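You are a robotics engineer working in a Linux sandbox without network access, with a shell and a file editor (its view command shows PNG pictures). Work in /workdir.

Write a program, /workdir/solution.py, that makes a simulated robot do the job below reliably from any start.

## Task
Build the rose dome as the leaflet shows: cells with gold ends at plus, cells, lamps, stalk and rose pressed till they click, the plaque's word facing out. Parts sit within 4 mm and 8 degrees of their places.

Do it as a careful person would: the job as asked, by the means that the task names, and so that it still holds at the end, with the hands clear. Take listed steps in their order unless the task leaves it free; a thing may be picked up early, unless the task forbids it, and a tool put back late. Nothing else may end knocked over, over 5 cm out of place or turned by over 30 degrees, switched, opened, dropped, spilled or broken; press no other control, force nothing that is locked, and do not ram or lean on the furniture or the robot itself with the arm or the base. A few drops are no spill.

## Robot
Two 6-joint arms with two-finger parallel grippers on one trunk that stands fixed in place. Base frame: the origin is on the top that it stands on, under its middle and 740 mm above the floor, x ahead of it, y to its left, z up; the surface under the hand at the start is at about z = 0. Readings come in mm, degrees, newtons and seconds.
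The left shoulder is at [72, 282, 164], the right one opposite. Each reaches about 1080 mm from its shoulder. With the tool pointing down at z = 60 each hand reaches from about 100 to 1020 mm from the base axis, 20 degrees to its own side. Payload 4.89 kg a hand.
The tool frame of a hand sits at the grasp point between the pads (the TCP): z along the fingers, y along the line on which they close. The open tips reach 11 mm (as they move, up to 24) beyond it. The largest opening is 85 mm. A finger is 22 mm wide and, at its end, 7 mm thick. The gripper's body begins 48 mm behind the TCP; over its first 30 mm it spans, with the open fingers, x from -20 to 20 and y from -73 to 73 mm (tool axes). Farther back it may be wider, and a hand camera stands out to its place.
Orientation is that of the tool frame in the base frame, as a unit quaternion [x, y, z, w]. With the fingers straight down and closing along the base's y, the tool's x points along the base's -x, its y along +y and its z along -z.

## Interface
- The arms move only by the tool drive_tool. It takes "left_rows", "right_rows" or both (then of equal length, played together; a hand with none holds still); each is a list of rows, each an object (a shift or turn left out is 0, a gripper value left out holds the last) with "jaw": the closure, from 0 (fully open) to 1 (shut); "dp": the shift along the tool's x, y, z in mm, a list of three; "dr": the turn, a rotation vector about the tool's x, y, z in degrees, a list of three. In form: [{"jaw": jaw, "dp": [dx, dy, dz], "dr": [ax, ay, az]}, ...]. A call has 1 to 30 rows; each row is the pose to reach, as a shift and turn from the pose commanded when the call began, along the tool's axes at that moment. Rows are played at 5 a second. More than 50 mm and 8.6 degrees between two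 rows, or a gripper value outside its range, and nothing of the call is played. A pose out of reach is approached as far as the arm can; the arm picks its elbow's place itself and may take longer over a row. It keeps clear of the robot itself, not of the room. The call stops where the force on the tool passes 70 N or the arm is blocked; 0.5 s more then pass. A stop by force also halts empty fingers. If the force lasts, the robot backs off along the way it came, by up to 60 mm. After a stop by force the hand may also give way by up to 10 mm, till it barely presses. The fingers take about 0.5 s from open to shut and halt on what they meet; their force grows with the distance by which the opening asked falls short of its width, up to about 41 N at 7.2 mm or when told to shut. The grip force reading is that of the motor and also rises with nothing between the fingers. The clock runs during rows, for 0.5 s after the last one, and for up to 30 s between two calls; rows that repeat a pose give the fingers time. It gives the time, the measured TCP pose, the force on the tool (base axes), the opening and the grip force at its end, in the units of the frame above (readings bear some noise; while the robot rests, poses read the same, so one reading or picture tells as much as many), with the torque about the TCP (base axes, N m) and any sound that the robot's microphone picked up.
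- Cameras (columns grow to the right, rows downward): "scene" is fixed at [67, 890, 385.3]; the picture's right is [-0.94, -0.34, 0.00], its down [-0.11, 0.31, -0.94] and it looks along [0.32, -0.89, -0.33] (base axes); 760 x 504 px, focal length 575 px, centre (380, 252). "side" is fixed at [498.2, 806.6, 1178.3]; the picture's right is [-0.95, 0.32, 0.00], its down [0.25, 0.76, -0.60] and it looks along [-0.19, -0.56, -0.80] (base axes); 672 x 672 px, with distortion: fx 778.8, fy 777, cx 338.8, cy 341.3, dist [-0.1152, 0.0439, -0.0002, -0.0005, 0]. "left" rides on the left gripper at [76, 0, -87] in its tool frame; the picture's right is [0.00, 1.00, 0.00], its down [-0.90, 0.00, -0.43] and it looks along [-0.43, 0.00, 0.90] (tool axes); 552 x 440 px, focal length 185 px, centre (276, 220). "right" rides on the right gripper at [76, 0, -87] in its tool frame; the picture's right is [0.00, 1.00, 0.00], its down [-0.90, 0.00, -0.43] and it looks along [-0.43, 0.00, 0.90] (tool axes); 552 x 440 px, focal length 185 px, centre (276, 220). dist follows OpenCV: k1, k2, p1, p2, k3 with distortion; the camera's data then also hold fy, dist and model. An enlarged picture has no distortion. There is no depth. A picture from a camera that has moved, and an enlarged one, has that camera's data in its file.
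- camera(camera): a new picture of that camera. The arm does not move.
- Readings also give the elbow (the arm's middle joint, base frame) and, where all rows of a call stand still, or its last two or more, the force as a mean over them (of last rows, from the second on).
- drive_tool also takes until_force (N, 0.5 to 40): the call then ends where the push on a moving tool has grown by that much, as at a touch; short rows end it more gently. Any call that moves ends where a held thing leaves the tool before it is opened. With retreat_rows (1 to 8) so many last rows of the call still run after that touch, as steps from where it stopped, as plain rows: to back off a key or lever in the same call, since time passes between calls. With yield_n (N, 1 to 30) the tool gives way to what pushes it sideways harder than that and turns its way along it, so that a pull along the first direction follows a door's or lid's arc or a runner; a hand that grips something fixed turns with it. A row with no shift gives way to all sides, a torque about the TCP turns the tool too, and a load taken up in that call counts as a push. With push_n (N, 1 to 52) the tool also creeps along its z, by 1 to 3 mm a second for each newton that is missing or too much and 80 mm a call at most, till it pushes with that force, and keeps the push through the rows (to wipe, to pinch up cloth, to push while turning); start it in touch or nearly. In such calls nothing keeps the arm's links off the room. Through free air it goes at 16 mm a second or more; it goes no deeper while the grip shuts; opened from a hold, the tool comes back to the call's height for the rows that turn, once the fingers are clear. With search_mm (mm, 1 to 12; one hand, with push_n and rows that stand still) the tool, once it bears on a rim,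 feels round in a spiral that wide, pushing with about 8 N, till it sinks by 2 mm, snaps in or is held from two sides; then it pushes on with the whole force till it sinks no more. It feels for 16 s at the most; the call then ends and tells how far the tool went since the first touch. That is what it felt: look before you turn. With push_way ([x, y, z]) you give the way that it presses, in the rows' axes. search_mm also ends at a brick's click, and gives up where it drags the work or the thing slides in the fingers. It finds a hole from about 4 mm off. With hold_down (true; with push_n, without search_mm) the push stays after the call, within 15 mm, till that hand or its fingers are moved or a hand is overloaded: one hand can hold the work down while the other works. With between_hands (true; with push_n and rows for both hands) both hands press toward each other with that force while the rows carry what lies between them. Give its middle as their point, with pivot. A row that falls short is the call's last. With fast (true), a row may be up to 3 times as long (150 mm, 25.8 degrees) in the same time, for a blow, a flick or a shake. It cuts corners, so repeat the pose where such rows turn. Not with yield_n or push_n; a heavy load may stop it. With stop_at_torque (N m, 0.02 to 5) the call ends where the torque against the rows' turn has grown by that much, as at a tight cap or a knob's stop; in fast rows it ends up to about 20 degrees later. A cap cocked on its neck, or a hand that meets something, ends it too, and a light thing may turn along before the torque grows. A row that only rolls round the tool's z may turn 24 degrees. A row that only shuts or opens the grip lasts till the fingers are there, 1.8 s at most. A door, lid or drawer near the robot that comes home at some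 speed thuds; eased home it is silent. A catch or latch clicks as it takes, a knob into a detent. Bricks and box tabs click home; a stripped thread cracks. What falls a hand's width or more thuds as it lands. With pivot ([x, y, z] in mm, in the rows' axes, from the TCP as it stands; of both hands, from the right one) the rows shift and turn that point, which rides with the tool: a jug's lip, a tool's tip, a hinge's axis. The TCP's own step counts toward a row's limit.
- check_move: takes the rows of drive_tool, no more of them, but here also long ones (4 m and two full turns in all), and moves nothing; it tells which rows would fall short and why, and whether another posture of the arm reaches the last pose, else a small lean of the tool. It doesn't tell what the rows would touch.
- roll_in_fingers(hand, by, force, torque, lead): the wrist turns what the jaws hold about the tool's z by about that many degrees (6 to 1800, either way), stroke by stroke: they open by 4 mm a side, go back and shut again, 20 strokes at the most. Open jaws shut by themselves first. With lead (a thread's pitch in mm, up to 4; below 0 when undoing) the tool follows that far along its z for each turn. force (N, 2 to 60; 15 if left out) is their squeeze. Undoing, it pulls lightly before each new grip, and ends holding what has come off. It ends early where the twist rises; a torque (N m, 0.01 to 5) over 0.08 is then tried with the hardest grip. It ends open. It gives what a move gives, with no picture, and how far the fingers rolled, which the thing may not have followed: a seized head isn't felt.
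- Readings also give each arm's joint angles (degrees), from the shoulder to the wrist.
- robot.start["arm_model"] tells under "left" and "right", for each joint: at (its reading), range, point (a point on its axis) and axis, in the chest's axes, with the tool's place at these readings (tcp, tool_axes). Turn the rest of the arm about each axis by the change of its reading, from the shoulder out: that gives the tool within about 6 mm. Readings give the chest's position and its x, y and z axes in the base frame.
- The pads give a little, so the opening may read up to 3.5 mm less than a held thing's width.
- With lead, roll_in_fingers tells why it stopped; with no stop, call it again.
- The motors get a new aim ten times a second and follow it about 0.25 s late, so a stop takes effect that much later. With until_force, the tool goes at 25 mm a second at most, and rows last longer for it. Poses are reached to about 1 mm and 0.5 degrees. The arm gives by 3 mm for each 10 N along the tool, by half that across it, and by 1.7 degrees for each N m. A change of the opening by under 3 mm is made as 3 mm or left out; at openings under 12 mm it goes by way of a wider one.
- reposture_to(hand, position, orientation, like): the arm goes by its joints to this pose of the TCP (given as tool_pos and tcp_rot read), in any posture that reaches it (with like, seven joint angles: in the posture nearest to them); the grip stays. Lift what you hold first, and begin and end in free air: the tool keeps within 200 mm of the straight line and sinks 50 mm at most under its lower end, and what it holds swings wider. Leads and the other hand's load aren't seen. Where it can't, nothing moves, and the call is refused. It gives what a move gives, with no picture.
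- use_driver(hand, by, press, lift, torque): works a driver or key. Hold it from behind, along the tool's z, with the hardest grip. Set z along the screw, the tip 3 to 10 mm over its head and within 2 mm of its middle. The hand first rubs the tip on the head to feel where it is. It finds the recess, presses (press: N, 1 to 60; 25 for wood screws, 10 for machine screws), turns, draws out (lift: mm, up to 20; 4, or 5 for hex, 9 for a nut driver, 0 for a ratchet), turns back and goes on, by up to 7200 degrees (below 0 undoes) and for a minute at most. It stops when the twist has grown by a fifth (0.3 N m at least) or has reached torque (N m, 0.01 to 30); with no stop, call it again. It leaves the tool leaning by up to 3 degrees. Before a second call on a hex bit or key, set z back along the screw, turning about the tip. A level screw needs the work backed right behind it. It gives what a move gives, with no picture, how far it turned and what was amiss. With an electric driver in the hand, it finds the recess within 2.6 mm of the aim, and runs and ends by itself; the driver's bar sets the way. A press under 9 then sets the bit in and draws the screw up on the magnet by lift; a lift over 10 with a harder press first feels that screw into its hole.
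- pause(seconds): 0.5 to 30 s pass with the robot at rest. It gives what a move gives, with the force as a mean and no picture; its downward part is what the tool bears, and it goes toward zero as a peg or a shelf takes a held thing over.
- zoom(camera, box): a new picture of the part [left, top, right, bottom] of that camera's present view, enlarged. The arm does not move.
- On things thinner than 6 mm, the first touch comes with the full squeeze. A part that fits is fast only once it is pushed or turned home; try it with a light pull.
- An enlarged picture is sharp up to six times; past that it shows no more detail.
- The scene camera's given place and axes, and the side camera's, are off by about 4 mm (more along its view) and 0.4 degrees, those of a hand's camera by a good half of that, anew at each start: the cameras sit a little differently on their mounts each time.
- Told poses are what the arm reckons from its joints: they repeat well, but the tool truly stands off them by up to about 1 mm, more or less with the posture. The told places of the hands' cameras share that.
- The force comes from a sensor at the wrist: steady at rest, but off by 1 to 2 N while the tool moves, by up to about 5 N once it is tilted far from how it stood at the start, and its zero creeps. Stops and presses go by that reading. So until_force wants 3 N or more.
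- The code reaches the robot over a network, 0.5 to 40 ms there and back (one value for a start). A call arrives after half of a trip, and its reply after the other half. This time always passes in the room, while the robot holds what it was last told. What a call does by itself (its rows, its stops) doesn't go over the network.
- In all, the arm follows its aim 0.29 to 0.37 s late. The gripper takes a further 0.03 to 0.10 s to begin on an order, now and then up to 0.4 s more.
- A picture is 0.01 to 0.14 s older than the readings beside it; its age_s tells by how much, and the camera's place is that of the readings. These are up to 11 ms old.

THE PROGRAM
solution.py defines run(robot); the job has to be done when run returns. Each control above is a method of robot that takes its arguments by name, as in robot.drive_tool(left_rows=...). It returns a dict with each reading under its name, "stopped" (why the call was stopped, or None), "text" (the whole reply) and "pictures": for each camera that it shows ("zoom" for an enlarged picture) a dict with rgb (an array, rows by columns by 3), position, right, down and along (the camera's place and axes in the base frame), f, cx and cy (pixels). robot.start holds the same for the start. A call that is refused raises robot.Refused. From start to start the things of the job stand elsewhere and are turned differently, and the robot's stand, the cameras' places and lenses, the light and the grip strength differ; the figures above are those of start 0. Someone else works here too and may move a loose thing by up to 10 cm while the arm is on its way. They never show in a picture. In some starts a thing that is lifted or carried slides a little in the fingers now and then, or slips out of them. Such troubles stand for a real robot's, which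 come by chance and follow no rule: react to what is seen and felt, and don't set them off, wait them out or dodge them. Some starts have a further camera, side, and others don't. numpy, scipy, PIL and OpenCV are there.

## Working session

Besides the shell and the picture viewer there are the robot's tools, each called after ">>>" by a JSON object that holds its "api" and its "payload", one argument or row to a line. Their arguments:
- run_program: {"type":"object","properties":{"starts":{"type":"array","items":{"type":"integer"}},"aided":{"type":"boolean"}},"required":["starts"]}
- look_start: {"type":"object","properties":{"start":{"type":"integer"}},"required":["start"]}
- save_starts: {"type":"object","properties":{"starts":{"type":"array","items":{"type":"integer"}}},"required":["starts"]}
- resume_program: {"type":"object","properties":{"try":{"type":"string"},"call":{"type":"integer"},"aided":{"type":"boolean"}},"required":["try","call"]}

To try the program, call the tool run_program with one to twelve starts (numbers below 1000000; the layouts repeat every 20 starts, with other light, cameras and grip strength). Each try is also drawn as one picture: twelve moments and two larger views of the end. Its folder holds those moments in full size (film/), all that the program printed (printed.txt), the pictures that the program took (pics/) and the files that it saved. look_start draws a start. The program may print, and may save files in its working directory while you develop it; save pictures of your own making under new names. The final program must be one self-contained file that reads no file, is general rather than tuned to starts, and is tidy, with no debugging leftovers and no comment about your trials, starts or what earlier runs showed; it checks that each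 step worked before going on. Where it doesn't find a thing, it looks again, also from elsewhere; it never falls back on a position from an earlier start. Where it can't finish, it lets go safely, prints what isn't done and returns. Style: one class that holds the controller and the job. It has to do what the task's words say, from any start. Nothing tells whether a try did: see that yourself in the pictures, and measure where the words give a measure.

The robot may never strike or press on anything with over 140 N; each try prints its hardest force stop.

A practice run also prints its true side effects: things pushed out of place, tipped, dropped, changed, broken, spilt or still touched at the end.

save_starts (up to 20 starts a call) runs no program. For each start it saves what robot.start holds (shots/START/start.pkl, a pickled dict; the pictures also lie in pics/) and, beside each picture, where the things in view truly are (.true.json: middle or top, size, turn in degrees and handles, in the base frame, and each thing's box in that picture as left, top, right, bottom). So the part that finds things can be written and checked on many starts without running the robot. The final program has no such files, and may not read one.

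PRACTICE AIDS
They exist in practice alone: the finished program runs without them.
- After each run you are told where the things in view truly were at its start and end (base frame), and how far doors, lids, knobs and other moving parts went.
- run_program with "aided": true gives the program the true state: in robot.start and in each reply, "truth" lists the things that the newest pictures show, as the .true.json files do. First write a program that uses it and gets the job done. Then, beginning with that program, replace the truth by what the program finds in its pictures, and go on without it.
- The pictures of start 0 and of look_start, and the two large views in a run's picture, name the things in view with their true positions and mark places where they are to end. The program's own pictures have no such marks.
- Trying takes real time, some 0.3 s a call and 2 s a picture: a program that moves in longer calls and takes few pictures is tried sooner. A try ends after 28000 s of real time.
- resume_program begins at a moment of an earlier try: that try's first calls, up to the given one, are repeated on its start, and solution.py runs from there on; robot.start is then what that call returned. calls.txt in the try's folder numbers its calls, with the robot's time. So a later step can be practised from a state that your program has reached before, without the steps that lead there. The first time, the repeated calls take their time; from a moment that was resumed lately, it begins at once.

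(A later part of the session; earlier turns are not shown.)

```bash
cd /workdir; cat src/b_parts.py
```

```text
# ---------------------------------------------------------------- the kit

def solid(colour, points, count=40, slack=0.25):
    """A convex piece of a part. slack: how far its true outline may stray from the model's."""
    return SimpleNamespace(colour=colour, points=points, count=count, slack=slack, sign=1, flat=0)


def patch(colour, points, count=20, sign=1, slack=0.25):
    """A level patch that is seen from above; with sign=-1 it is a gap in that colour."""
    return SimpleNamespace(colour=colour, points=points, count=count, slack=slack, sign=sign, flat=1)


def leaf(way):
    along = np.array([6.5, 11, 17, 24, 32, 40, 49.3])
    half = np.array([2.2, 7.6, 11.5, 13.5, 12.6, 8.8, 0])
    rise = np.array([2.9, 4.8, 7.3, 9.5, 9.8, 10, 8.4])
    return np.vstack([np.column_stack([way * along, side * half, rise]) for side in (1, -1)])


def post(radius, low, high, at=(0, 0), bore=None):
    return (*at, 0, 0, radius, low, high, radius - bore if bore else np.inf)


def slab(half, low, high, at=(0, 0)):
    return (*at, *half, 0, low, high, np.inf)


def pinch(low, lean=0, across=0.0):
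    """Tool pose in a part's frame, with the finger tips' lowest corner at the height low.

    The tool leans in the plane of its pads; the part's axis passes the tips by across off their middle.
    """
    tool = tool_down((0, 0, 0), 0, lean) @ shift(-across, 0, -TIP)
    return raised(tool, low - place(tool, [(-PAD, 0, TIP), (PAD, 0, TIP)])[:, 2].min())


def pinch_standing(low, leans, price=0.0):
    return [(price, pinch(low, lean, 7 * np.tan(np.radians(lean)))) for lean in leans]


def pinch_lying(low, radius, prices):
    """Slanted grips of a lying rod that stay off what it lies on and let the rod be set upright."""
    return [(price, pinch(low, lean, (radius - 1.2) / np.cos(np.radians(lean)) - PAD)) for lean, price in prices.items()]


def pinch_across(height, depth, price=0.0, lean=90):
    """Grips from beside the axis, with the finger tips that far past it."""
    return [(price, drawn_back(tool_down((0, 0, height), 0, lean), TIP - depth) @ turn(Z, roll)) for roll in EITHER_WAY]


def pinch_ball(height, depth):
    """Grips of a ball on the axis from all sides, with the finger tips that far past its middle."""
    return [(0.3 * (lean != 0), drawn_back(tool_down((0, 0, height), 0, lean), TIP - depth)) for lean in range(-165, 181, 15)]


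def pinch_ends(size, depth, aside):
    """Grips of a rod by its two ends, with the pads' middle that far beside its axis."""
    tool = shift(0, aside, size / 2) @ drawn_back(tool_down((0, 0, 0), 0, 90), TIP - depth)
    return [(2.5, tool @ turn(Z, roll), size) for roll in (90, -90)]


def pinch_plaque(slant, depth):
    """Grips of the plaque by its two ends, slanting from a long edge, with a corner of the pads that far past its middle."""
    tool = turn(X, slant) @ tool_down((0, 0, 0), 90)
    corners = place(tool, cuboid((-PAD, PAD), (0,), (finger_reach(50),)))
    tool = shift((0, depth, 24.5) - corners[corners[:, 1].argmax()]) @ tool
    return [(1.5, flip @ turn(Z, face) @ tool @ turn(Z, roll), 50)
            for flip, face, roll in itertools.product((UPRIGHT, HEAD_DOWN), EITHER_WAY, EITHER_WAY)]


def kind_of(name, shapes, hull, **traits):
    """A kind of thing, in a frame whose z is its axis and points up once it is fitted.

    colour, contrasts, breadth, bridge, area, marked, spot: the patch that it makes in a picture, the gaps in that,
    the shapes that make it and their middle. rests: how it may lie (attitude, height of the spot, yaws to the patch's long axis).
    hull: posts and slabs that hold it. spins: the turns about its axis that leave it as it is.
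    grips: (price, tool pose). width: between the pads. squeeze: the opening that holds it. release: how much wider frees it.
    laid: the attitudes in which to lay it down, the handiest first.
    entry: how far over its seat it meets the rim of what takes it. hover: from how high it must come straight down.
    inside: below which height over its seat it has passed that rim. early: how high over its seat it is let go.
    play: how far off it may be and still get past the rim. press: how hard it may be pressed while it is held.
    button: for a part that clicks, the height of the face to press on and the fingers' opening for that.
    slant: how far askew it may lie in its place and still be left there or pressed home.
    swivel: how far it may turn about the fingers' axis as they close.
    """
    usual = dict(contrasts=(0.5,), bridge=3, marked=(0,), spread=(20, 20, 8, 20, 20, 40), spins=range(0, 360, 15), spot=(0, 0, 0),
                 grips=(), laid=(UPRIGHT,), squeeze=0, early=0, press=0, button=None, hover=30, play=0.7, slant=6, swivel=1)
    kind = SimpleNamespace(name=name, shapes=shapes, hull=np.array(hull, float), **{**usual, **traits})
    kind.grips = [(*grip, kind.width)[:3] for grip in kind.grips]
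    kind.round = len(kind.spins) > 2
    kind.skin = np.vstack([shape.points[::3] if len(shape.points) > 20 else shape.points for shape in shapes if shape.colour])
    kind.size = np.ptp(kind.skin, axis=0).max()
    return kind


def board_of(name, blocks, others):
    shapes = [patch("light", cuboid((x - 15, x + 15), (y - 15, y + 15), (20,)), 24) for x, y in blocks]
    hull = [slab((150, 120), 0, BOARD), *[slab((15, 15), 0, 20, at) for at in blocks], *others]
    return kind_of(name, [solid("dark", cuboid((-150, 150), (-120, 120), (0, BOARD)), 120, 0.5), *shapes], hull,
                   colour="dark", face=shift(0, 0, BOARD), half=(150, 120))


BOARD = 8
SOCKETS = (-36, 0, 36)
BAYS = (28, -28)
UPRIGHT, LYING = np.eye(4), turn(Y, 90)
HEAD_DOWN = shift(0, 0, 28) @ turn(Y, 180)
TOPPLING = (turn(X, -15), turn(X, -165))  # let go like this, the plaque falls on its back
EITHER_WAY, ANY_WAY = (0, 180), range(0, 360, 45)
ON_TABLE = (20, 20, 0.01, 0.01, 0.01, 20)

LEAFLET = SimpleNamespace(colour="white", face=turn(Y, -54) @ shift(163, 0, 0), half=(163, 210), height=265, depth=200)
BOARDS = {
    "left": board_of("parts board", [(-45, 45), (-45, -45)],
                     [slab((13, 3), 0, 16, (-110, y)) for y in (-61, -29, 29, 61)]),
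    "right": board_of("trimmings board", [(-25, 75)],
                      [post(2.5, 0, 21, (-25, -35)), post(2.5, 0, 21, (-105, 70)), slab((7, 18), 0, 18, (-105, -40))])}

BASE = kind_of("base", [
    solid("walnut", lathe((66.7, 0), (69.6, 3), (69.6, 27), (66.7, 30)), 90),
    solid("walnut", cuboid((-31.7, 31.7), (-96.6, -60), (0, 16)), 50),
    patch("dark", cuboid((-25.8, 25.8), (-87.35, -84.6), (16,)), 24),
    *[patch("dark", lathe((2.75 if x == 0 else 2.2, 30), at=(x, 0)), 20) for x in SOCKETS],
    *[patch("light", cuboid((26 * x, 29 * x), (21.5 * y, 34.5 * y), (20.1,)), 10) for x in (1, -1) for y in (1, -1)]],
    [post(70, 0, 6), post(70, 0, 24, bore=49), post(70, 0, 30, bore=61), slab((32, 14), 0, 16, (0, -83)),
     *[post(8, 0, 30, (x, 0)) for x in SOCKETS]],
    colour="redwood", breadth=190, area=(9000, 24000), marked=(0, 1), spot=(0, -8, 18), spins=(0,),
    rests=[(UPRIGHT, 14, range(0, 360, 15))], spread=ON_TABLE)
CELL = kind_of("cell", [
    solid("blue", lathe((6.95, -25), (6.95, 10.75)), 60),
    solid("brass", lathe((6.95, 10.75), (6.95, 23.6)), 30)],
    [post(7, -25, 25)],
    colour="blue", breadth=40, area=(120, 750), spot=(0, 0, -7), rests=[(LYING, 7, EITHER_WAY)],
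    spins=np.arange(0, 360, 7.5),
    grips=pinch_across(0, 4.5) + pinch_across(0, 3, 2)
    + [grip for at in (-18, -14, 14, 18) for grip in pinch_across(at, 2, 4, 90 - 15 * np.sign(at))],
    laid=(LYING,), width=14, release=3.5, early=6, entry=13.5, inside=8.5, button=(7, 0), slant=8)
DECK = kind_of("deck", [
    solid("green", lathe((52.55, 0.8), (52.55, 3.9)), 90),
    *[patch("green", lathe((8.7, 3.9), at=(x, 0)), 24, sign=-1) for x in (-35.9, 35.9)],
    solid("green", lathe((15, 3.9), (15, 18))),
    patch("green", lathe((8.45, 18.2)), 20, sign=-1)],
    [post(53, 0, 4), post(15, 4, 18)],
    colour="green", breadth=150, area=(4500, 11000), spot=(0, 0, 4), spins=EITHER_WAY,
    rests=[(UPRIGHT, 6, range(0, 180, 15))],
    grips=[(abs(yaw) / 90, turn(Z, yaw) @ pinch(7)) for yaw in range(-90, 90, 15)],
    width=30, release=10, entry=6, inside=3, swivel=6)
LAMP = kind_of("lamp", [
    solid("white", lathe((7, 9.9), (7, 24)), 44),
    solid("white", lathe((0.9, 0.2), (1.7, 1.7), (1.7, 9.9)), 16, 0.4),
    solid("brass", lathe((5, 24), (4.7, 27), (1.8, 29)), 24)],
    [post(2, 0, 10), post(7, 10, 24), post(5, 24, 29)],
    colour="white", contrasts=(0.4, 0.9, 1.6), breadth=26, area=(70, 400), spot=(0, 0, 16.5), rests=[(LYING, 7, ANY_WAY)],
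    spread=(20, 20, 8, 5, 5, 40),
    grips=pinch_lying(10.2, 7, {30: 0, 38: 0.4, 24: 0.5, 46: 1.2}) + pinch_standing(12, (0,))
    + pinch_across(17, 4) + pinch_across(11, 4, 1) + pinch_across(23, 4, 1) + pinch_ends(29, 4, 6) + pinch_ends(29, 4, -6),
    laid=(LYING,), width=14, release=8, entry=10, inside=8.7, press=18, button=(29, 0), slant=18)
STALK = kind_of("stalk", [
    solid("green", lathe((6.4, 10.8), (6.4, 35)), 44),
    solid("green", lathe((2.4, 35), (2.4, 72.7), (1, 75.7)), 50)],
    [post(6.5, 10, 35), post(2.5, 0, 76)],
    colour="leaf", contrasts=(0.5, 1.5), breadth=120, area=(80, 800), marked=(0, 1), spot=(0, 0, 34),
    rests=[(UPRIGHT, 40, (0,)), (turn(Y, 40), 30, EITHER_WAY), (LYING, 6, EITHER_WAY)],
    grips=[(*grip, 5) for grip in pinch_standing(37, (0, 15, -15))]
    + pinch_lying(23, 6.4, {30: 1, 38: 1.4}) + pinch_across(24, 4),
    laid=(LYING,), width=13, release=12, entry=10, inside=8.2, press=18, button=(35, 8.5), hover=35, slant=18)
COLLAR = kind_of("collar", [
    solid("green", lathe((6.6, 0), (6.6, 16.2)), 40),
    *[solid("green", leaf(way), 36, 0.5) for way in (1, -1)],
    patch("dark", lathe((2.7, 16.2)), 20)],
    [post(6.5, 0, 16), *[post(r, 4, 11, (x, 0)) for x, r in ((-38, 11), (-22, 13.5), (22, 13.5), (38, 11))]],
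    colour="leaf", contrasts=(0.5, 1.5), breadth=120, bridge=8, area=(300, 2300), marked=(0, 1, 2), spot=(0, 0, 8), spins=EITHER_WAY,
    rests=[(UPRIGHT, 8, (0,)), (turn(X, 55), 8, EITHER_WAY), (turn(Y, 15), 8, EITHER_WAY),
           (turn(X, 125), 8, EITHER_WAY), (turn(X, 180), 8, (0,))],
    grips=[(0, pinch(5.5)), (1, pinch(8)),
           *[(2, turn(Z, yaw) @ pinch(9.5, lean, 8 * np.sign(lean)))
             for yaw in (90, 60, 120) for lean in (0, 20, -20, 35, -35, 50, -50)],
           *[(price + 1, turn(Z, 90) @ tool, size) for price, tool, size in pinch_ends(16, 2, 0)]],
    laid=(UPRIGHT, turn(X, 59), turn(X, -59)), width=13, release=11, entry=42, inside=3, hover=55, play=1.3, swivel=6)
ROSE = kind_of("rose", [
    solid("red", lathe((10, 12), (15.7, 19), (20.7, 28), (23.4, 38), (23.7, 45), (20.9, 51)), 60, 1.2),
    solid("green", lathe((8.3, 0), (8.3, 11)), 50)],
    [post(8.5, 0, 12), post(25, 12, 53)],
    colour="red", breadth=90, area=(1000, 2600), spot=(0, 0, 35), spread=(20, 20, 8, 15, 15, 40),
    rests=[(UPRIGHT, 35, (0,)), (turn(Y, 30), 33, ANY_WAY), (turn(Y, 72), 24, ANY_WAY), (turn(Y, 180), 18, (0,))],
    grips=pinch_ball(39, 13), laid=(UPRIGHT, turn(Y, 72)),
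    width=50, squeeze=44, release=12, entry=11, inside=7.5, play=1.3, press=14, button=(52, 0), slant=18)
PLAQUE = kind_of("plaque", [
    solid("gilt", cuboid((-24.85, 24.85), (-1.05, 1.05), (0.3, 27.9)), 90),
    solid(None, cuboid((-19, 19), (-7, 7), (0, 10)))],
    [slab((25, 1), 0, 28)],
    colour="gilt", contrasts=(0.4,), breadth=60, area=(50, 1600), spot=(0, 0, 19), spins=(0,),
    rests=[(UPRIGHT, 23, (0,)), (turn(X, 45), 14, EITHER_WAY), (turn(X, 90), 1, (0,))],
    grips=[(0, turn(Z, yaw) @ pinch(19.5, lean)) for yaw in EITHER_WAY for lean in (20, -20, 28, -28, 36, -36, 44, -44)]
    + [grip for slant in (35, 45, 55) for depth in (3.3, 6) for grip in pinch_plaque(slant, depth)],
    laid=(UPRIGHT, turn(X, -90), *TOPPLING, turn(X, 90)), width=2, release=12, entry=10, inside=5, slant=8)
DOME = kind_of("dome", [
    solid("brass", lathe((10.7, 142.7), (10.7, 156.9), (5, 160)), 40, 0.4),
    solid("brass", lathe((59.3, 1.7), (59.3, 9.3)), 100)],
    [post(60, 0, 125), post(45, 125, 143), post(11, 143, 160)],
    colour="brass", contrasts=(0.4,), breadth=60, area=(150, 800), spot=(0, 0, 151),
    rests=[(UPRIGHT, 153, (0,)), (LYING, 60, range(0, 360, 10))],
    grips=pinch_standing(143, (0,)) + [(3, pinch(143, lean, 10 * np.sign(lean))) for lean in (45, -45)],
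    width=21.5, release=18.5, entry=6, inside=3, hover=130)
PARTS = (DOME, DECK, ROSE, COLLAR, CELL, STALK, LAMP, PLAQUE)

STEPS = (*[(CELL, frame((0, bay, 13.5), X, -Z)) for bay in BAYS], (DECK, shift(0, 0, 24)),
         (LAMP, shift(SOCKETS[0], 0, 20)), (LAMP, shift(SOCKETS[2], 0, 20)), (STALK, shift(0, 0, 20)),
         (COLLAR, shift(0, 0, 54.5)), (ROSE, shift(0, 0, 85.5)), (PLAQUE, shift(0, -86, 6) @ turn(X, -2.5)), (DOME, shift(0, 0, 24)))

RACK = shift(-105, -40, BOARD) @ turn(Z, 90)
PARKING_SPOT = (250, 200, 650)
SURVEY_SPOTS = ((340, 270, 450), (400, 120, 420), (400, 400, 420))
CAMERA_PLAY = (1.6, 1.6, 3.2, 0.25, 0.25, 0.25)
IN_FINGERS = (2, 0.8, 2, 1, 5)
APPROACH, LIFT, OVERHEAD, CRAMPED, DRAG = 45, 40, 70, 290, 45
STIFFNESS, JAMMED, HARDEST_PRESS = 2.7, 12, 52
SURE, SHOWN, WORD_CONTRAST = 0.45, 0.36, 0.11
ATTEMPTS, TAPS = 12, 14
TAP_SPOTS = cuboid(*[np.arange(-5, 5.1, 0.25)] * 2, (0,))
TAP_ODDS = (1 + (length(TAP_SPOTS) / 1.5) ** 2) ** -2


def spot_of(thing):
    return place(thing.pose, thing.kind.spot)


def standing(thing):
    return angle_between(thing.pose[:3, 2], Z) < 12


def askew(kind, pose, goal):
    """By what angle a part at this pose is turned from the goal."""
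    if kind.round:
        return angle_between(pose[:3, 2], goal[:3, 2])
    return min(length(twist(inverse(goal @ turn(Z, spin)) @ pose)[1]) for spin in kind.spins)


def lifting(kind, pose, tool):
    """The tool's way up with a part. A toppled dome is too heavy to be carried level: it is swung upright by its knob."""
    up, axis = raised(tool, LIFT), pose[:3, 2]
    if kind is not DOME or axis[2] > 0.7:
        return [up]
    swing = turn(unit(np.cross(axis, Z)), angle_between(axis, Z))
    return [up, shift(place(up) + 105 * Z - 70 * axis) @ swing @ shift(-place(up)) @ up]


def hands_for(thing):
    """Both hands, the nearer first."""
    return HANDS if spot_of(thing)[1] > 0 else HANDS[::-1]


def distance_to(thing, points):
    """How far the points are from the thing's hull; below zero inside it."""
    local, hull = place(inverse(thing.pose), points)[:, None], thing.kind.hull
    aside = abs(local[..., :2] - hull[:, :2]) - hull[:, 2:4]
    out = length(np.maximum(aside, 0)) + np.minimum(aside.max(-1), 0) - hull[:, 4]
    out = np.maximum(out, -out - hull[:, 7])
    over = np.maximum(hull[:, 5] - local[..., 2], local[..., 2] - hull[:, 6])
    return np.where((out > 0) & (over > 0), np.hypot(out, over), np.maximum(out, over)).min(1)


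def lettering(view, plaque):
    """How sharply the brightness changes along the line of the word, for a plaque at this pose."""
    line = np.mean([brightness(view, plaque, cuboid(np.arange(-19, 19.1, 0.5), (-1,), (z,))) for z in (18, 19, 20)], axis=0)
    return np.median(abs(line[3:] - line[:-3]))


def centred(grip, planned):
    """The grip as the closing pads leave it: as planned across them, as it was along them."""
    move = place(grip) - place(planned)
    return shift(move * (1, 0, 1)) @ planned
```

```bash
cd /workdir; grep -h -B4 -E "^    #.*passed its limit" runs/05[3-5]_start*/log.txt | cut -c1-200 | head -60; echo; grep -h -A4 "pick plaque sup" runs/055_start212/log.txt | cut -c1-160 | head -50
```

```text
    #224 r [ 341.9 -255.1   65.3] F [-1.  -0.8 -1.3] w 62.3 0.2  
  #225 pick plaque sup 0.97 moved [-0.2  0.8 -0.5] [-0.   0.2 -0. ] [ 340.7 -294.4    9.9] err [0.7 0.6 0.9] tilt 89.7/90 dyaw 179.9
    #226 r [ 341.3 -270.3   44.7] F [-0.7 -0.5 -1.4] w 62.3 0.0  
    #227 r [ 341.3 -280.7   29.8] F [-0.9 -0.9 -1.6] w 62.3 0.0  
    #228 r [ 341.8 -279.9   32. ] F [-1.6 -0.4 -0.8] w 49.9 26.7  stopped in row 2 (right hand): the force on the tool passed its limit at 70 N (the readings are from after the stop); the commanded po
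--
    #661 r [ 330.  -233.3   69.9] F [-0.1  0.3 -0.4] w 62.4 0.1  
  #662 pick plaque sup 0.98 moved [0.3 0.1 0.3] [ 0.1 -0.1  0. ] [ 338.2 -204.     6.9] err [-0.8 -0.  -0.1] tilt 108.7/109 dyaw -0.2
    #663 r [ 332.9 -222.    47.3] F [-0.6 -0.7 -0.3] w 62.4 0.1  
    #664 r [ 335.5 -214.5   31. ] F [-0.4 -1.1  0. ] w 62.4 0.2  
    #665 r [ 336.4 -215.5   34.4] F [ 1.8 -0.3  0.4] w 7.6 0.1  stopped in row 1 (right hand): the force on the tool passed its limit at 70 N (the readings are from after the stop); the commanded pose
--
    #656 r [ 381.6 -382.6   65.2] F [-0.8 -1.1  1.1] w 62.3 0.0  
  #657 pick plaque sup 0.94 moved [-0.1 -0.7  0. ] [ 0. -0. -0.] [ 380.5 -343.3   10. ] err [ 0.5 -0.3  1. ] tilt 89.3/90 dyaw 0.2
    #658 r [ 381.5 -367.5   44.8] F [-1.2 -1.3  1.2] w 62.3 0.0  
    #659 r [ 380.2 -356.6   29.9] F [-0.9 -1.4  0.9] w 62.3 0.1  
    #660 r [ 380.6 -359.6   33.8] F [-1.2 -2.3  2.1] w 0.0 33.9  stopped in row 1 (right hand): the force on the tool passed its limit at 103 N (the readings are from after the stop); the commanded po

  #547 pick plaque sup 0.92 moved [-0.   0.2  0.1] [-0.1 -0.  -0. ] [ 252.1 -331.7   21.5] err [ 0.1  0.3 -0.5] tilt 0.1/0 dyaw -0.0
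    #548 r [ 248.7 -317.8   70.8] F [-0.5  1.2 -0.2] w 14.0 0.0  
    #549 r [ 250.5 -323.7   53.4] F [-0.9  1.5 -0.6] w 14.0 0.1  
    #550 r [ 250.6 -323.7   53.5] F [-0.4  1.2 -0.5] w 2.1 37.6  
    #551 r [ 250.7 -323.6   92.9] F [-0.5  1.  -1.3] w 2.1 36.8  
--
  #618 pick plaque sup 0.93 moved [-0.3 -0.3 -0.4] [-0.3 -0.1 -0. ] [ 368.8 -172.8    8.8] err [-0.2  0.2 -0.2] tilt 89.5/90 dyaw 0.1
    #619 r [ 345.5 -166.9   43.9] F [-1.3  2.3 -2.5] w 61.9 0.0  
    #620 r [ 355.1 -168.8   29.5] F [-0.9  1.4 -2.5] w 61.9 0.1  TOUCH
    #621 r [ 354.8 -169.5   31.4] F [-1.6  1.9  3.4] w 49.7 43.9  
    #622 r [ 354.4 -169.7   69.1] F [-1.2  2.  -3.6] w 49.7 43.4  
--
  #657 pick plaque sup 0.94 moved [-0.1 -0.7  0. ] [ 0. -0. -0.] [ 380.5 -343.3   10. ] err [ 0.5 -0.3  1. ] tilt 89.3/90 dyaw 0.2
    #658 r [ 381.5 -367.5   44.8] F [-1.2 -1.3  1.2] w 62.3 0.0  
    #659 r [ 380.2 -356.6   29.9] F [-0.9 -1.4  0.9] w 62.3 0.1  
    #660 r [ 380.6 -359.6   33.8] F [-1.2 -2.3  2.1] w 0.0 33.9  stopped in row 1 (right hand): the force on the tool passed its limit at 103 N (the readings ar
  !! pick the right hand was stopped: stopped in row 1 (right hand): the force on the tool passed its limit at 103 N (the readings are from after the stop); the
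--
  #684 pick plaque sup 0.95 moved [ 0.1 -1.  -0. ] [0.  0.1 0. ] [ 397.2 -332.7    9.9] err [0.2 0.3 0.9] tilt 89.1/90 dyaw 0.2
    #685 r [ 403.5 -356.2   43.9] F [-0.6 -1.7  2. ] w 62.3 0.1  
    #686 r [ 401.3 -346.4   29.7] F [-0.6 -1.5  1.8] w 62.3 0.1  
    #687 r [ 401.9 -347.6   32. ] F [ 0.3 -3.1  8.4] w 50.0 43.8  
    #688 r [ 400.9 -346.    69.8] F [-0.7 -1.8  1.1] w 50.0 43.1  
--
  #721 pick plaque sup 0.59 moved [ 0.1  0.  -0.1] [-0.   0.1  0. ] [ 380.  -345.5    8.9] err [-0.  -0.5 -0.1] tilt 90.1/90 dyaw 0.1
    #722 r [ 379.3 -369.6   43.3] F [-0.8 -1.3  1.4] w 62.3 0.1  
    #723 r [ 380.4 -358.3   29.4] F [-0.5 -1.2  1.5] w 62.3 0.2  TOUCH
    #724 r [ 380.5 -359.8   31.7] F [-3.5 -3.5  8.9] w 50.0 43.4  
    #725 r [ 380.4 -358.    69.3] F [-0.5 -1.5  0.4] w 50.0 43.3  
--
  #758 pick plaque sup 0.56 moved [-0.2 -0.   0.1] [-0.1  0.2  0. ] [ 380.2 -344.9    9. ] err [0.2 0.1 0. ] tilt 89.2/90 dyaw -0.2
    #759 r [ 379.9 -369.2   43.2] F [-0.7 -1.1  0.9] w 62.3 0.1  
    #760 r [ 380.  -359.3   29.5] F [-0.5 -0.8  1.5] w 62.3 0.1  TOUCH
    #761 r [ 380.  -360.1   31.3] F [-1.8 -2.4  8.6] w 50.0 43.8  
    #762 r [ 379.9 -359.2   69.2] F [-0.6 -1.2  0.1] w 50.0 43.8  
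--
  #796 pick plaque sup 0.56 moved [-0.2 -0.1 -0. ] [-0.   0.1 -0. ] [ 380.2 -344.4    8.9] err [ 0.2 -0.4 -0.1] tilt 89.1/90 dyaw -0.3
    #797 r [ 380.6 -369.1   43. ] F [-0.5 -1.2  0.6] w 62.3 0.1  
    #798 r [ 379.9 -358.8   29.4] F [-0.8 -1.5  1.6] w 62.3 0.1  TOUCH
    #799 r [ 379.7 -359.8   31.6] F [-2.5 -3.8  7.6] w 49.7 43.8  
    #800 r [ 379.8 -358.9   69.8] F [-0.6 -1.5 -0.4] w 49.7 43.5  
--
  #834 pick plaque sup 0.57 moved [-0.1 -0.1  0.1] [-0.1  0.  -0. ] [ 380.3 -343.9    9. ] err [0.3 0.1 0. ] tilt 89.3/90 dyaw -0.3
    #835 r [ 379.5 -368.    43.8] F [-0.7 -1.2  0.8] w 62.3 0.0  
    #836 r [ 380.7 -357.8   29.5] F [-1.  -2.2  1.7] w 62.3 1.1  
    #837 r [ 380.3 -359.    31.9] F [-4.  -3.2 12.4] w 50.0 43.8  
    #838 r [ 379.8 -357.4   68.8] F [-0.7 -1.2 -0.2] w 50.0 43.5  
--
  #871 pick plaque sup 0.54 moved [-0.  0. -0.] [-0.  0. -0.] [ 380.6 -345.2    9. ] err [ 0.6 -0.2 -0. ] tilt 89.3/90 dyaw 0.5
    #872 r [ 381.  -369.1   43.5] F [-0.9 -0.9  0.6] w 62.3 0.1  
```

```bash
cd /workdir; cat src/d_look.py
```

```text
    # ------------------------------------------------------------ looking

    def zoom(self, hand, middle, half):
        """An enlarged picture round a line of sight; both are given as tangents."""
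        lens = self.lens[hand]
        size = np.array(lens["rgb"].shape[1::-1])
        half = size * np.clip(half * lens["f"] / size[1], 1 / 12, 1 / 2)
        middle = np.clip(np.multiply(middle, lens["f"]) + (lens["cx"], lens["cy"]), half, size - half)
        corner = np.round(middle - half)
        box = np.concatenate([corner, np.minimum(corner + np.round(2 * half), size)])
        return self.robot.zoom(camera=hand, box=box.astype(int).tolist())["pictures"]["zoom"]

    def view_of(self, hand, picture, hiding=()):
        """The picture as a view, with the fingers and the hiding things masked out."""
        tool = self.measured(hand)
        masks = [(place(thing.pose, shape.points), shape.sign < 0) for thing in hiding if thing.kind is not DOME
                 for shape in thing.kind.shapes if shape.colour]
        masks += [(place(tool, piece), False) for piece in finger_solids(self.width(hand))]
        return make_view(picture, self.gains[hand], tool @ self.mount[hand], masks)

    def look(self, hand, point, size, hiding=()):
        seen = place(inverse(self.measured(hand) @ self.mount[hand]), point)
        return self.view_of(hand, self.zoom(hand, seen[:2] / seen[2], size / 2 / seen[2]), hiding)

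    def assembly(self, hand):
        """What hides parts of the base: the parts on it and the one in the hand."""
        held = self.held[hand]
        return self.fitted() + ([SimpleNamespace(kind=held.kind, pose=self.measured(hand) @ held.grip)] if held else [])

    def stand_off(self, hand, point, distance, elevation, azimuths):
        """Takes the camera to the first of the places that it can reach; returns that azimuth."""
        for azimuth in azimuths:
            pose = tool_down((0, 0, 0), azimuth, max(0, 72 - elevation))
            way = np.cos(np.radians(elevation)) * heading(azimuth) - np.sin(np.radians(elevation)) * Z
            pose = shift(point - distance * way - place(pose @ self.mount[hand])) @ pose
            opening = None if self.held[hand] else WIDEST
            if self.free(hand, pose, opening or self.width(hand)) and self.travel(hand, pose, opening):
                return azimuth
        return None

    def look_around(self, hand, point, size, elevations, spacing=70, first=0, hiding=()):
        """Views of the point, one for each elevation; those of one elevation lie at least that far apart."""
        views, taken = [], []
        usual = bearing(point - self.arm[hand].foot) + first
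        for elevation in elevations:
            azimuths = [usual + turned for turned in sorted(range(-150, 181, 30), key=abs)
                        if all(level != elevation or abs(wrap(usual + turned - other)) >= spacing for level, other in taken)]
            azimuth = self.stand_off(hand, point, max(180, 1.15 * size), elevation, azimuths)
            if azimuth is not None:
                taken.append((elevation, azimuth))
                views.append(self.look(hand, point, size, hiding))
        return views

    def overview(self, hand, spot=SURVEY_SPOTS[0]):
        """A sharp view of the hand's half of the table."""
        if not self.travel(hand, tool_down(np.multiply(spot, (1, SIDE[hand], 1))), None if self.held[hand] else WIDEST):
            raise RuntimeError("the %s hand finds no way up to look" % hand)
        picture = stitched([self.zoom(hand, (across, up), 0.34) for across in (-0.42, 0.42) for up in (-0.85, -0.18)])
        self.gains[hand] = white_balance(picture["rgb"])
        return self.view_of(hand, picture, self.assembly(hand))

    def on_table(self, point):
        depth, along, _ = place(inverse(self.leaflet), point)
        in_reach = self.wall + 10 < point[1] < 700 and all(length((point - arm.foot)[:2]) > 110 for arm in self.arm.values())
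        return in_reach and depth < (0 if abs(along) < LEAFLET.half[1] + 15 else LEAFLET.depth - 20)

    def update_things(self, hand, view):
        """Replaces what is known of the loose parts on the hand's half of the table by what the view shows."""
        board = self.boards[hand]
        board.pose = fit(board.kind, board.pose, [view], ON_TABLE)[0]
        self.find_base(view)
        own = lambda point: SIDE[hand] * point[1] > -40
        pool = [thing for thing in self.loose if not own(spot_of(thing))]
        self.loose = []
        for kind in PARTS:
            count = sum(step.kind is kind and not step.hand for step in self.steps)
            count -= sum(held is not None and held.kind is kind for held in self.held.values())
            found = detect(kind, [view], lambda point: own(point) and self.on_table(point), BOARD / 2) if count else []
            for thing in found:
                spot = spot_of(thing)
                doubts = sum(name == kind.name and length(point - spot) < 20 for name, point in self.mistaken)
                doubts += any(distance_to(other, spot[None])[0] < -1 for other in self.loose)
                doubts += self.base is not None and length((spot - place(self.base.pose))[:2]) < 70
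                thing.score *= 0.6 ** doubts
            known = sorted(found + [thing for thing in pool if thing.kind is kind], key=lambda thing: -thing.score)
            self.loose += [thing for thing in known if thing.score > (0.25 if kind is self.sought else SURE)][:count]

    def find_base(self, view):
        """Follows the base where the view shows it away from its known place."""
        if self.base:
            pose, support, _ = fit(BASE, self.base.pose, [view], ON_TABLE)
            if support > 0.45 and length(place(pose) - place(self.base.pose)) < 5:
                return
        found = detect(BASE, [view], self.on_table, BOARD / 2)
        if found and found[0].score > 0.35:
            self.base = found[0]
            self.base.pose[2, 3] = 0

    def survey(self, hand, spot=SURVEY_SPOTS[0]):
        self.update_things(hand, self.overview(hand, spot))

    def find_wall(self):
        """Finds where the table's wood ends at the wall on the right."""
        view, ys = self.look("right", (400, -780, 0), 600), np.arange(-560, -1000, -5)
        lines = np.stack([cuboid((x,), ys, (0,)) for x in range(300, 600, 20)])
        wood = np.median(sample(field(view, "pine"), project(view, lines)), axis=0)
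        self.wall = ys[np.argmax(np.cumsum(wood - 0.5))]

    def take_stock(self):
        """The first look at the table: wall, leaflet, boards, base and parts."""
        views = {hand: self.overview(hand) for hand in HANDS}
        self.find_wall()
        self.leaflet = locate(LEAFLET, views.values(), np.arange(400, 700, 6), np.arange(-250, 250, 6))
        for hand, view in views.items():
            pose = locate(BOARDS[hand], [view], np.arange(200, 500, 6), SIDE[hand] * np.arange(100, 500, 6))
            self.boards[hand] = SimpleNamespace(kind=BOARDS[hand], pose=pose)
            self.update_things(hand, view)
        self.rack = self.boards["right"].pose @ RACK
        for spot, hand in itertools.product(SURVEY_SPOTS[1:], HANDS):
            if self.base is None:
                self.survey(hand, spot)
        if self.base is None:
            raise RuntimeError("the base is not to be seen")

    def calibrate(self, hand):
        """Learns how the hand's camera truly sits from views of the base; returns those views."""
        for spot in SURVEY_SPOTS:
            views = self.look_around(hand, place(self.base.pose, BASE.spot), 232, (90, 90, 60, 60), spacing=140, first=90)
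            pose, support, error = fit(BASE, self.base.pose, views, ON_TABLE, (20, 14, 10, 7, 5, 3, 2, 1.2, 1.2), CAMERA_PLAY)
            if len(views) > 1 and support > 0.72:
                self.base.pose, self.mount[hand] = pose, self.mount[hand] @ error
                return views
            self.survey(hand, spot)
        raise RuntimeError("the %s camera gets no clear view of the base" % hand)

    def read_poles(self, view):
        """Turns each cell's seat so that the gold end lies at the mark that has a cross bar."""
        for step, bay in zip(self.steps, BAYS):
            bars = {side: brightness(view, self.base.pose, cuboid((12.8 * side,), bay + np.array([-3.6, -2.8, 2.8, 3.6]), (6.5,)))
                    for side in (1, -1)}
            step.seat = frame(place(step.seat), max(bars, key=lambda side: bars[side].mean()) * X, -Z)

    def search_base(self, step):
        """Looks whether the step's part has fallen onto the base or sits loosely in its place."""
        kind, hand, middle = step.kind, hands_for(self.base)[0], place(self.base.pose)
        views = self.look_around(hand, middle + 28 * Z, 200, (90, 60, 60))
        barred = [spot_of(part) for part in self.fitted() if part.kind is kind]
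        barred += [point for name, point in self.mistaken if name == kind.name]
        allowed = lambda point: length((point - middle)[:2]) < 100 and all(length((point - other)[:2]) > 10 for other in barred)
        pose, support, _ = fit(kind, raised(self.base.pose @ step.seat, 3), views, (3, 3, 3, 5, 5, 5))
        found = [SimpleNamespace(kind=kind, pose=pose, score=support)]
        for level, first in itertools.product((12, 28, 55, 88), range(len(views))):
            found += detect(kind, views[first:] + views[:first], allowed, level)
        found = [thing for thing in found if thing.score > SURE and allowed(spot_of(thing))]
        if found:
            self.loose = [thing for thing in self.loose if thing.kind is not kind] + [max(found, key=lambda thing: thing.score)]

    def examine(self, hand, thing):
        """Measures the thing's pose from close by; tells whether it is there."""
        kind, spot = thing.kind, spot_of(thing)
        middle = place(thing.pose, (kind.skin.min(0) + kind.skin.max(0)) / 2)
        views = self.look_around(hand, middle, 1.3 * kind.size + 25, (90, 50, 50))
        pose, support = thing.pose, 0
        if len(views) > 1:
            level = place(thing.pose, kind.skin)[:, 2].min()
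            others = detect(kind, views, lambda point: length(point - spot) < 25, level)
            fits = [fit(kind, other.pose, views, kind.spread) for other in (thing, *others)]
            pose, support = max(((pose, support * (place(pose, kind.skin)[:, 2].min() > -4)) for pose, support, _ in fits),
                                key=lambda result: result[1])
        if support < 0.5:
            self.mistaken.append((kind.name, spot))
            return False
        thing.pose = frame(place(pose), pose[:3, 2], -Z if abs(pose[2, 2]) < 0.9 else X) if kind.round else pose
        thing.views = views
        return True

    def view_of_face(self, hand, face):
        """A view of the side of the plaque that points to -y at this pose, or None."""
        spot, outward = place(face, PLAQUE.spot), -face[:3, 1]
        azimuths = [bearing(-outward) + aside for aside in (0, 20, -20, 40, -40, 55, -55)]
        if outward[2] > 0.5:
            return next(iter(self.look_around(hand, spot, 80, (90,))), None)
        if outward[2] > -0.3 and any(self.stand_off(hand, spot, 180, level, azimuths) is not None for level in (45, 58, 68)):
            return self.look(hand, spot, 80)
        return None

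    def read_word(self, hand, plaque):
        """Turns the plaque's frame so that its word is upright and faces -y; tells whether the word itself was seen."""
        guesses = []
        for face in sorted((plaque.pose @ turn(Z, spin) for spin in EITHER_WAY), key=lambda face: -face[0, 1]):
            view = self.view_of_face(hand, face)
            pose, support, _ = fit(PLAQUE, face, [view], (1, 1, 1, 1, 1, 1)) if view else (face, 0, None)
            if support > SHOWN:
                face = fit(PLAQUE, face, plaque.views + [view], PLAQUE.spread, (5, 3, 2, 1.2))[0]
                guesses += [(lettering(view, pose @ flip), face @ flip) for flip in (UPRIGHT, HEAD_DOWN)]
            else:
                guesses += [(WORD_CONTRAST, face)]
            contrast, plaque.pose = max(guesses, key=lambda guess: guess[0])
            if contrast > WORD_CONTRAST:
                return True
        if len(guesses) == 2:
            raise RuntimeError("neither face of the plaque can be seen")
        return False

    def surely_posed(self, hand, thing):
        """Whether the part's attitude is known well enough to take it straight to its place."""
        if thing.kind is PLAQUE:
            self.word_known = self.read_word(hand, thing) or standing(thing)
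            return self.word_known
        return standing(thing) or not (thing.kind is ROSE or thing.kind is DOME)
```

```bash
cd /workdir; sed -n '/^#688 /,/^#762 /p' runs/055_start212/log.txt | grep -v -E "^    (#|check)" | cut -c1-170 | head -70
```

```text
#688 t902 r856 set_down right 
#688 t902 r858 laying_grasp right plaque 9
#688 t902 r860 laying_grasp right plaque 9
#688 t902 r861 laying_grasp right plaque 9
#688 t902 r862 laying_grasp right plaque 9
#688 t902 r863 laying_grasp right plaque 9
#688 t902 r864 laying_grasp right plaque 9
#688 t902 r865 laying_grasp right plaque 9
#688 t902 r866 laying_grasp right plaque 9
#688 t902 r868 laying_grasp right plaque 9
#688 t902 r869 laying_grasp right plaque 9
#688 t902 r870 laying_grasp right plaque 9
#688 t902 r871 laying_grasp right plaque 9
#688 t902 r872 laying_grasp right plaque 9
#688 t902 r873 laying_grasp right plaque 9
#688 t902 r875 laying_grasp right plaque 9
#688 t902 r876 laying_grasp right plaque 9
#688 t902 r877 laying_grasp right plaque 9
#688 t902 r878 laying_grasp right plaque 9
#693 t931 r910 let_go right 
#696 t936 r913 fetch plaque
#702 t940 r917 update_things right 
  -> dome[ 433 -227  160]0.68 plaque[ 380 -339    7]0.88
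  #714 examine plaque sup 0.82 moved [ 0.7  1.6 -1.4] [-1.2 -0.6  5.9] [ 379.7 -345.4    9. ] err [-0.3 -0.4 -0. ] tilt 89.7/90 dyaw -179.7
  #714 examine plaque sup 0.82 moved [-0.  0. -0.] [ 0. -0. -0.] [ 379.7 -345.4    9. ] err [-0.3 -0.4 -0. ] tilt 89.7/90 dyaw -179.7
  #717 read_word plaque sup 0.97 moved [ 0.2 -0.6 -0.2] [-0.1  0.1  0. ] [ 379.9 -345.6    9.5] err [-0.1 -0.6  0.5] tilt 89.8/90 dyaw 0.2
  #717 read_word plaque sup 0.8 moved [ 0.1 -0.  -0. ] [-0.3  0.1 -0. ] [ 379.8 -345.4    9. ] err [-0.2 -0.4 -0. ] tilt 90.0/90 dyaw 0.2
#717 t956 r927 direct_grasp right plaque  
#717 t956 r927 direct_grasp left plaque  
#717 t956 r927 direct_grasp right plaque  7
#717 t956 r928 direct_grasp left plaque  7
#717 t956 r928 laying_grasp right plaque 9
#717 t956 r930 laying_grasp left plaque 9
#717 t956 r932 laying_grasp right plaque 15
  -> price 11.1 tilt 35
#718 t956 r936 pick right plaque plaque
  #721 pick plaque sup 0.59 moved [ 0.1  0.  -0.1] [-0.   0.1  0. ] [ 380.  -345.5    8.9] err [-0.  -0.5 -0.1] tilt 90.1/90 dyaw 0.1
#725 t973 r948 set_down right 
#725 t973 r952 laying_grasp right plaque 9
#725 t973 r955 laying_grasp right plaque 9
#725 t973 r957 laying_grasp right plaque 9
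#725 t973 r959 laying_grasp right plaque 9
#725 t973 r961 laying_grasp right plaque 9
#725 t973 r963 laying_grasp right plaque 9
#725 t973 r966 laying_grasp right plaque 9
#725 t973 r968 laying_grasp right plaque 9
#725 t973 r970 laying_grasp right plaque 9
#725 t973 r972 laying_grasp right plaque 9
#725 t973 r974 laying_grasp right plaque 9
#725 t973 r976 laying_grasp right plaque 9
#725 t973 r978 laying_grasp right plaque 9
#725 t973 r979 laying_grasp right plaque 9
#730 t999 r1004 let_go right 
#733 t1004 r1008 fetch plaque
#739 t1008 r1011 update_things right 
  -> dome[ 434 -228  160]0.68 plaque[ 381 -339    7]0.88
  #751 examine plaque sup 0.9 moved [ 1.   1.6 -1. ] [-1.8 -0.8  5.6] [ 380.4 -345.     9. ] err [0.4 0.  0. ] tilt 89.2/90 dyaw -180.0
  #751 examine plaque sup 0.93 moved [-0.  0. -0.] [0. 0. 0.] [ 380.4 -345.     9.1] err [0.4 0.  0.1] tilt 89.3/90 dyaw -180.0
  #754 read_word plaque sup 0.97 moved [-0.4 -0.7  0.1] [-0.1 -0.   0. ] [ 380.  -344.9    9.7] err [0.  0.1 0.7] tilt 89.4/90 dyaw 0.1
  #754 read_word plaque sup 0.9 moved [-0.1  0.1  0.1] [ 0.1 -0.   0.1] [ 380.3 -344.9    9. ] err [ 0.3  0.1 -0. ] tilt 89.1/90 dyaw 0.1
#754 t1026 r1022 direct_grasp right plaque  
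#754 t1026 r1023 direct_grasp left plaque  
#754 t1026 r1023 direct_grasp right plaque  7
#754 t1026 r1023 direct_grasp left plaque  7
#754 t1026 r1023 laying_grasp right plaque 9
#754 t1026 r1024 laying_grasp left plaque 9
#754 t1026 r1025 laying_grasp right plaque 15
  -> price 11.4 tilt 36
#755 t1026 r1028 pick right plaque plaque
  #758 pick plaque sup 0.56 moved [-0.2 -0.   0.1] [-0.1  0.2  0. ] [ 380.2 -344.9    9. ] err [0.2 0.1 0. ] tilt 89.2/90 dyaw -0.2
```

```bash
cd /workdir; sed -n '/^#564 /,/^#633 /p' runs/055_start209/log.txt | grep -v -E "^    (#|check)" | cut -c1-170 | head -70; cat /tmp/chain.py | head -80
```

```text
#564 t737 r696 set_down right 
#564 t737 r702 laying_grasp right plaque 9
#564 t737 r703 laying_grasp right plaque 9
#564 t737 r705 laying_grasp right plaque 9
#564 t737 r706 laying_grasp right plaque 9
#564 t737 r707 laying_grasp right plaque 9
#564 t737 r709 laying_grasp right plaque 9
#564 t737 r710 laying_grasp right plaque 9
#564 t737 r711 laying_grasp right plaque 9
#564 t737 r712 laying_grasp right plaque 9
#564 t737 r713 laying_grasp right plaque 9
#564 t737 r714 laying_grasp right plaque 9
#564 t737 r716 laying_grasp right plaque 9
#564 t737 r717 laying_grasp right plaque 9
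#564 t737 r718 laying_grasp right plaque 9
#564 t737 r719 laying_grasp right plaque 9
#564 t737 r720 laying_grasp right plaque 9
#564 t737 r721 laying_grasp right plaque 9
#564 t737 r722 laying_grasp right plaque 9
#564 t737 r724 laying_grasp right plaque 9
#564 t737 r725 laying_grasp right plaque 9
#564 t737 r726 laying_grasp right plaque 9
#564 t737 r727 laying_grasp right plaque 9
#564 t737 r728 laying_grasp right plaque 9
#564 t737 r729 laying_grasp right plaque 9
#564 t737 r730 laying_grasp right plaque 9
#564 t737 r731 laying_grasp right plaque 9
#564 t737 r732 laying_grasp right plaque 9
#570 t778 r779 let_go right 
#573 t783 r782 fetch plaque
#579 t787 r786 update_things right 
  -> dome[ 478 -193  158]0.76 plaque[ 380 -367    6]0.94
  #588 examine plaque sup 0.85 moved [-0.4 -5.9 -2.1] [-2.1 -0.3  2.4] [ 380.8 -374.4    0.5] err [-0.2  0.6 -0.5] tilt 88.5/90 dyaw 180.0
  #588 examine plaque sup 0.86 moved [-0.1  0.1 -0. ] [ 0.2 -0.  -0.1] [ 380.6 -374.5    1. ] err [-0.4  0.5  0. ] tilt 91.1/90 dyaw 0.2
  #591 read_word plaque sup 0.94 moved [ 0.2 -0.6  0.3] [-0. -0.  0.] [ 380.4 -374.9    1.6] err [-0.6  0.1  0.6] tilt 91.1/90 dyaw -179.8
  #591 read_word plaque sup 0.88 moved [ 0.1 -0.2  0.1] [-0.4 -0.1 -0. ] [ 380.5 -374.6    1.2] err [-0.5  0.4  0.2] tilt 91.5/90 dyaw -179.8
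#591 t801 r796 laying_grasp right plaque 9
#591 t801 r797 laying_grasp left plaque 9
#591 t801 r798 laying_grasp right plaque 15
#591 t801 r799 laying_grasp left plaque 15
#591 t801 r800 laying_grasp right plaque 27
#591 t801 r802 laying_grasp left plaque 27
#591 t801 r803 laying_grasp right plaque 
  -> price 28.1 tilt 34
#592 t801 r807 pick right plaque plaque
  #595 pick plaque sup 0.85 moved [-0.4  1.1 -0.1] [-0.  -0.3  0. ] [ 380.1 -374.4    2.1] err [-0.9  0.6  1.1] tilt 91.1/90 dyaw -0.2
#599 t822 r817 set_down right 
#599 t822 r822 laying_grasp right plaque 9
#599 t822 r823 laying_grasp right plaque 9
#599 t822 r825 laying_grasp right plaque 9
#599 t822 r826 laying_grasp right plaque 9
#599 t822 r827 laying_grasp right plaque 9
#599 t822 r828 laying_grasp right plaque 9
#599 t822 r829 laying_grasp right plaque 9
#599 t822 r830 laying_grasp right plaque 9
#599 t822 r831 laying_grasp right plaque 9
#599 t822 r832 laying_grasp right plaque 9
#599 t822 r833 laying_grasp right plaque 9
#599 t822 r834 laying_grasp right plaque 9
#599 t822 r835 laying_grasp right plaque 9
#599 t822 r836 laying_grasp right plaque 9
#599 t822 r837 laying_grasp right plaque 9
#599 t822 r838 laying_grasp right plaque 9
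#599 t822 r841 laying_grasp right plaque 9
#599 t822 r843 laying_grasp right plaque 9
#599 t822 r845 laying_grasp right plaque 9
#599 t822 r847 laying_grasp right plaque 9
#599 t822 r849 laying_grasp right plaque 9
#599 t822 r850 laying_grasp right plaque 9
#599 t822 r852 laying_grasp right plaque 9
import pickle,glob,time,json,sys
exec(''.join(open('/workdir/src/'+f).read() for f in 'a_head.py b_vision.py b_parts.py c_motion.py d_look.py e_job.py'.split()))
np.set_printoptions(precision=1,suppress=True,linewidth=200)
st=pickle.load(open(sorted(glob.glob('/workdir/shots/*/start.pkl'))[0],'rb'))
def truth(n):
    D={}
    for f in glob.glob('/workdir/shots/%d/pics/*true.json'%n):
        T=json.load(open(f)); T=T if isinstance(T,list) else T.get('things',T)
        for t in T: D[t['name']]=t
    return D
def mk(n):
    D=truth(n)
    b=RoseDomeBuilder(SimpleNamespace(start=st,Refused=Exception,check_move=lambda **k:dict(text="every row is in reach")))
    b.park=lambda h:True; b.wall=-770
    b.aim={h:tool_down((340,270*SIDE[h],450)) for h in HANDS}
    P=lambda name,dz=0,yaw=0: shift(*D[name]['centre'][:2],dz)@turn(Z,D[name]['yaw']+yaw)
    b.leaflet=P('rose dome leaflet',0,90)@shift(-96,0,0)
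    b.base=SimpleNamespace(kind=BASE,pose=P('dome base')@shift(0,13.5,0))
    if n==19: D['rose dome trimmings board']=dict(centre=(314,-321),yaw=-87)
    b.boards={'right':SimpleNamespace(kind=BOARDS['right'],pose=P('rose dome trimmings board',0,90))}
    if 'rose dome parts board' in D: b.boards['left']=SimpleNamespace(kind=BOARDS['left'],pose=P('rose dome parts board',0,90))
    b.rack=b.boards['right'].pose@shift(-105,-40,8)@turn(Z,90)
    b.dome=SimpleNamespace(kind=DOME,pose=P('clear dome',8))
    for s in b.steps[:8]: s.hand='left'
    b.travel=lambda hand,pose,opening=None: b.route(hand,pose,opening or 85) is not None
    b.look=lambda *a,**k: True
    return b
def chain(b,true,verbose=False):
    seat=b.steps[8].seat; b.word_known=True; out=[]; up=unit(rng.normal(0,1,3))
    for n in range(5):
        b.held={h:None for h in HANDS}
        t=SimpleNamespace(kind=PLAQUE,pose=true); b.loose=[b.dome,t]; hands=hands_for(t)
        seen=b.view_of_face(hands[0],true) is not None
        if not seen:
            if true[:3,2]@up<0: t.pose=true@HEAD_DOWN
        off=inverse(t.pose)@true
        b.word_known=seen or t.pose[2,2]>0.9
        tag=('S' if seen else 'u')+('U' if true[2,2]>.9 else 'H' if true[2,2]<-.9 else 'w' if true[2,1]<0 else 'b')
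        out.append(tag)
        for dearest,h in itertools.product((3.5,7),hands):
            if b.word_known and b.direct_grasp(h,t,seat,dearest): return ('OK' if off[2,2]>0 else 'WRONG'),out
        for d,h in itertools.product((9,15,27,np.inf),hands):
            g=b.laying_grasp(h,t,d)
            if g: break
        else: return 'NOGRASP',out
        b.loose=[b.dome]; b.held[h]=SimpleNamespace(kind=PLAQUE,grip=g.grip,width=g.width); b.aim[h]=g.poses[-1]
        way=b.resting(h,seat); b.aim[h]=tool_down((340,270*SIDE[h],450))
        if not way: return 'NOREST',out
        rest=way.tool@g.grip
        true=rest@off; up=unit(rng.normal(0,1,3))
        if 0.9<abs(true[2,2])<0.99:
            low=place(true,(0,0,0 if true[2,2]>0 else 28)); true=shift(low+1.05*Z)@turn(true[:3,0],-75*np.sign(true[2,2]))@shift(-low)@true
        out[-1]+=h[0]
    return 'LOOP',out
def falls_of(b,count):
    while count:
        s=rng.uniform(0,1.1); p=place(b.rack)*(1-s)+place(b.base.pose,(0,-86,0))*s+rng.normal(0,45,3)
        for z in (0,8):
            pose=shift(p[0],p[1],z+1.05)@turn(Z,rng.uniform(0,360))@turn(X,rng.choice((90,-90)))@shift(0,0,-14)
            b.loose=[b.dome]
            pts=place(pose,cuboid(np.linspace(-25,25,7),(0,),np.linspace(0,28,5)))
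            if np.all(abs(b.gaps(pts)-1.05)<0.3) and b.on_table(place(pose)): count-=1; yield pose; break
if __name__=='__main__':
  for n in map(int,sys.argv[2:]):
    rng=np.random.default_rng(n)
    try: b=mk(n)
    except KeyError as e: print(n,'no',e); continue
    for pose in list(falls_of(b,int(sys.argv[1]))):
        t0=time.time(); r=chain(b,pose)
        print(n,'rack%.0f'%b.rack[0,3],place(pose,(0,0,14)).round(),'yaw%.0f'%bearing(pose[:3,2]),r[0],' '.join(r[1]),'%.0fs'%(time.time()-t0),flush=True)
```

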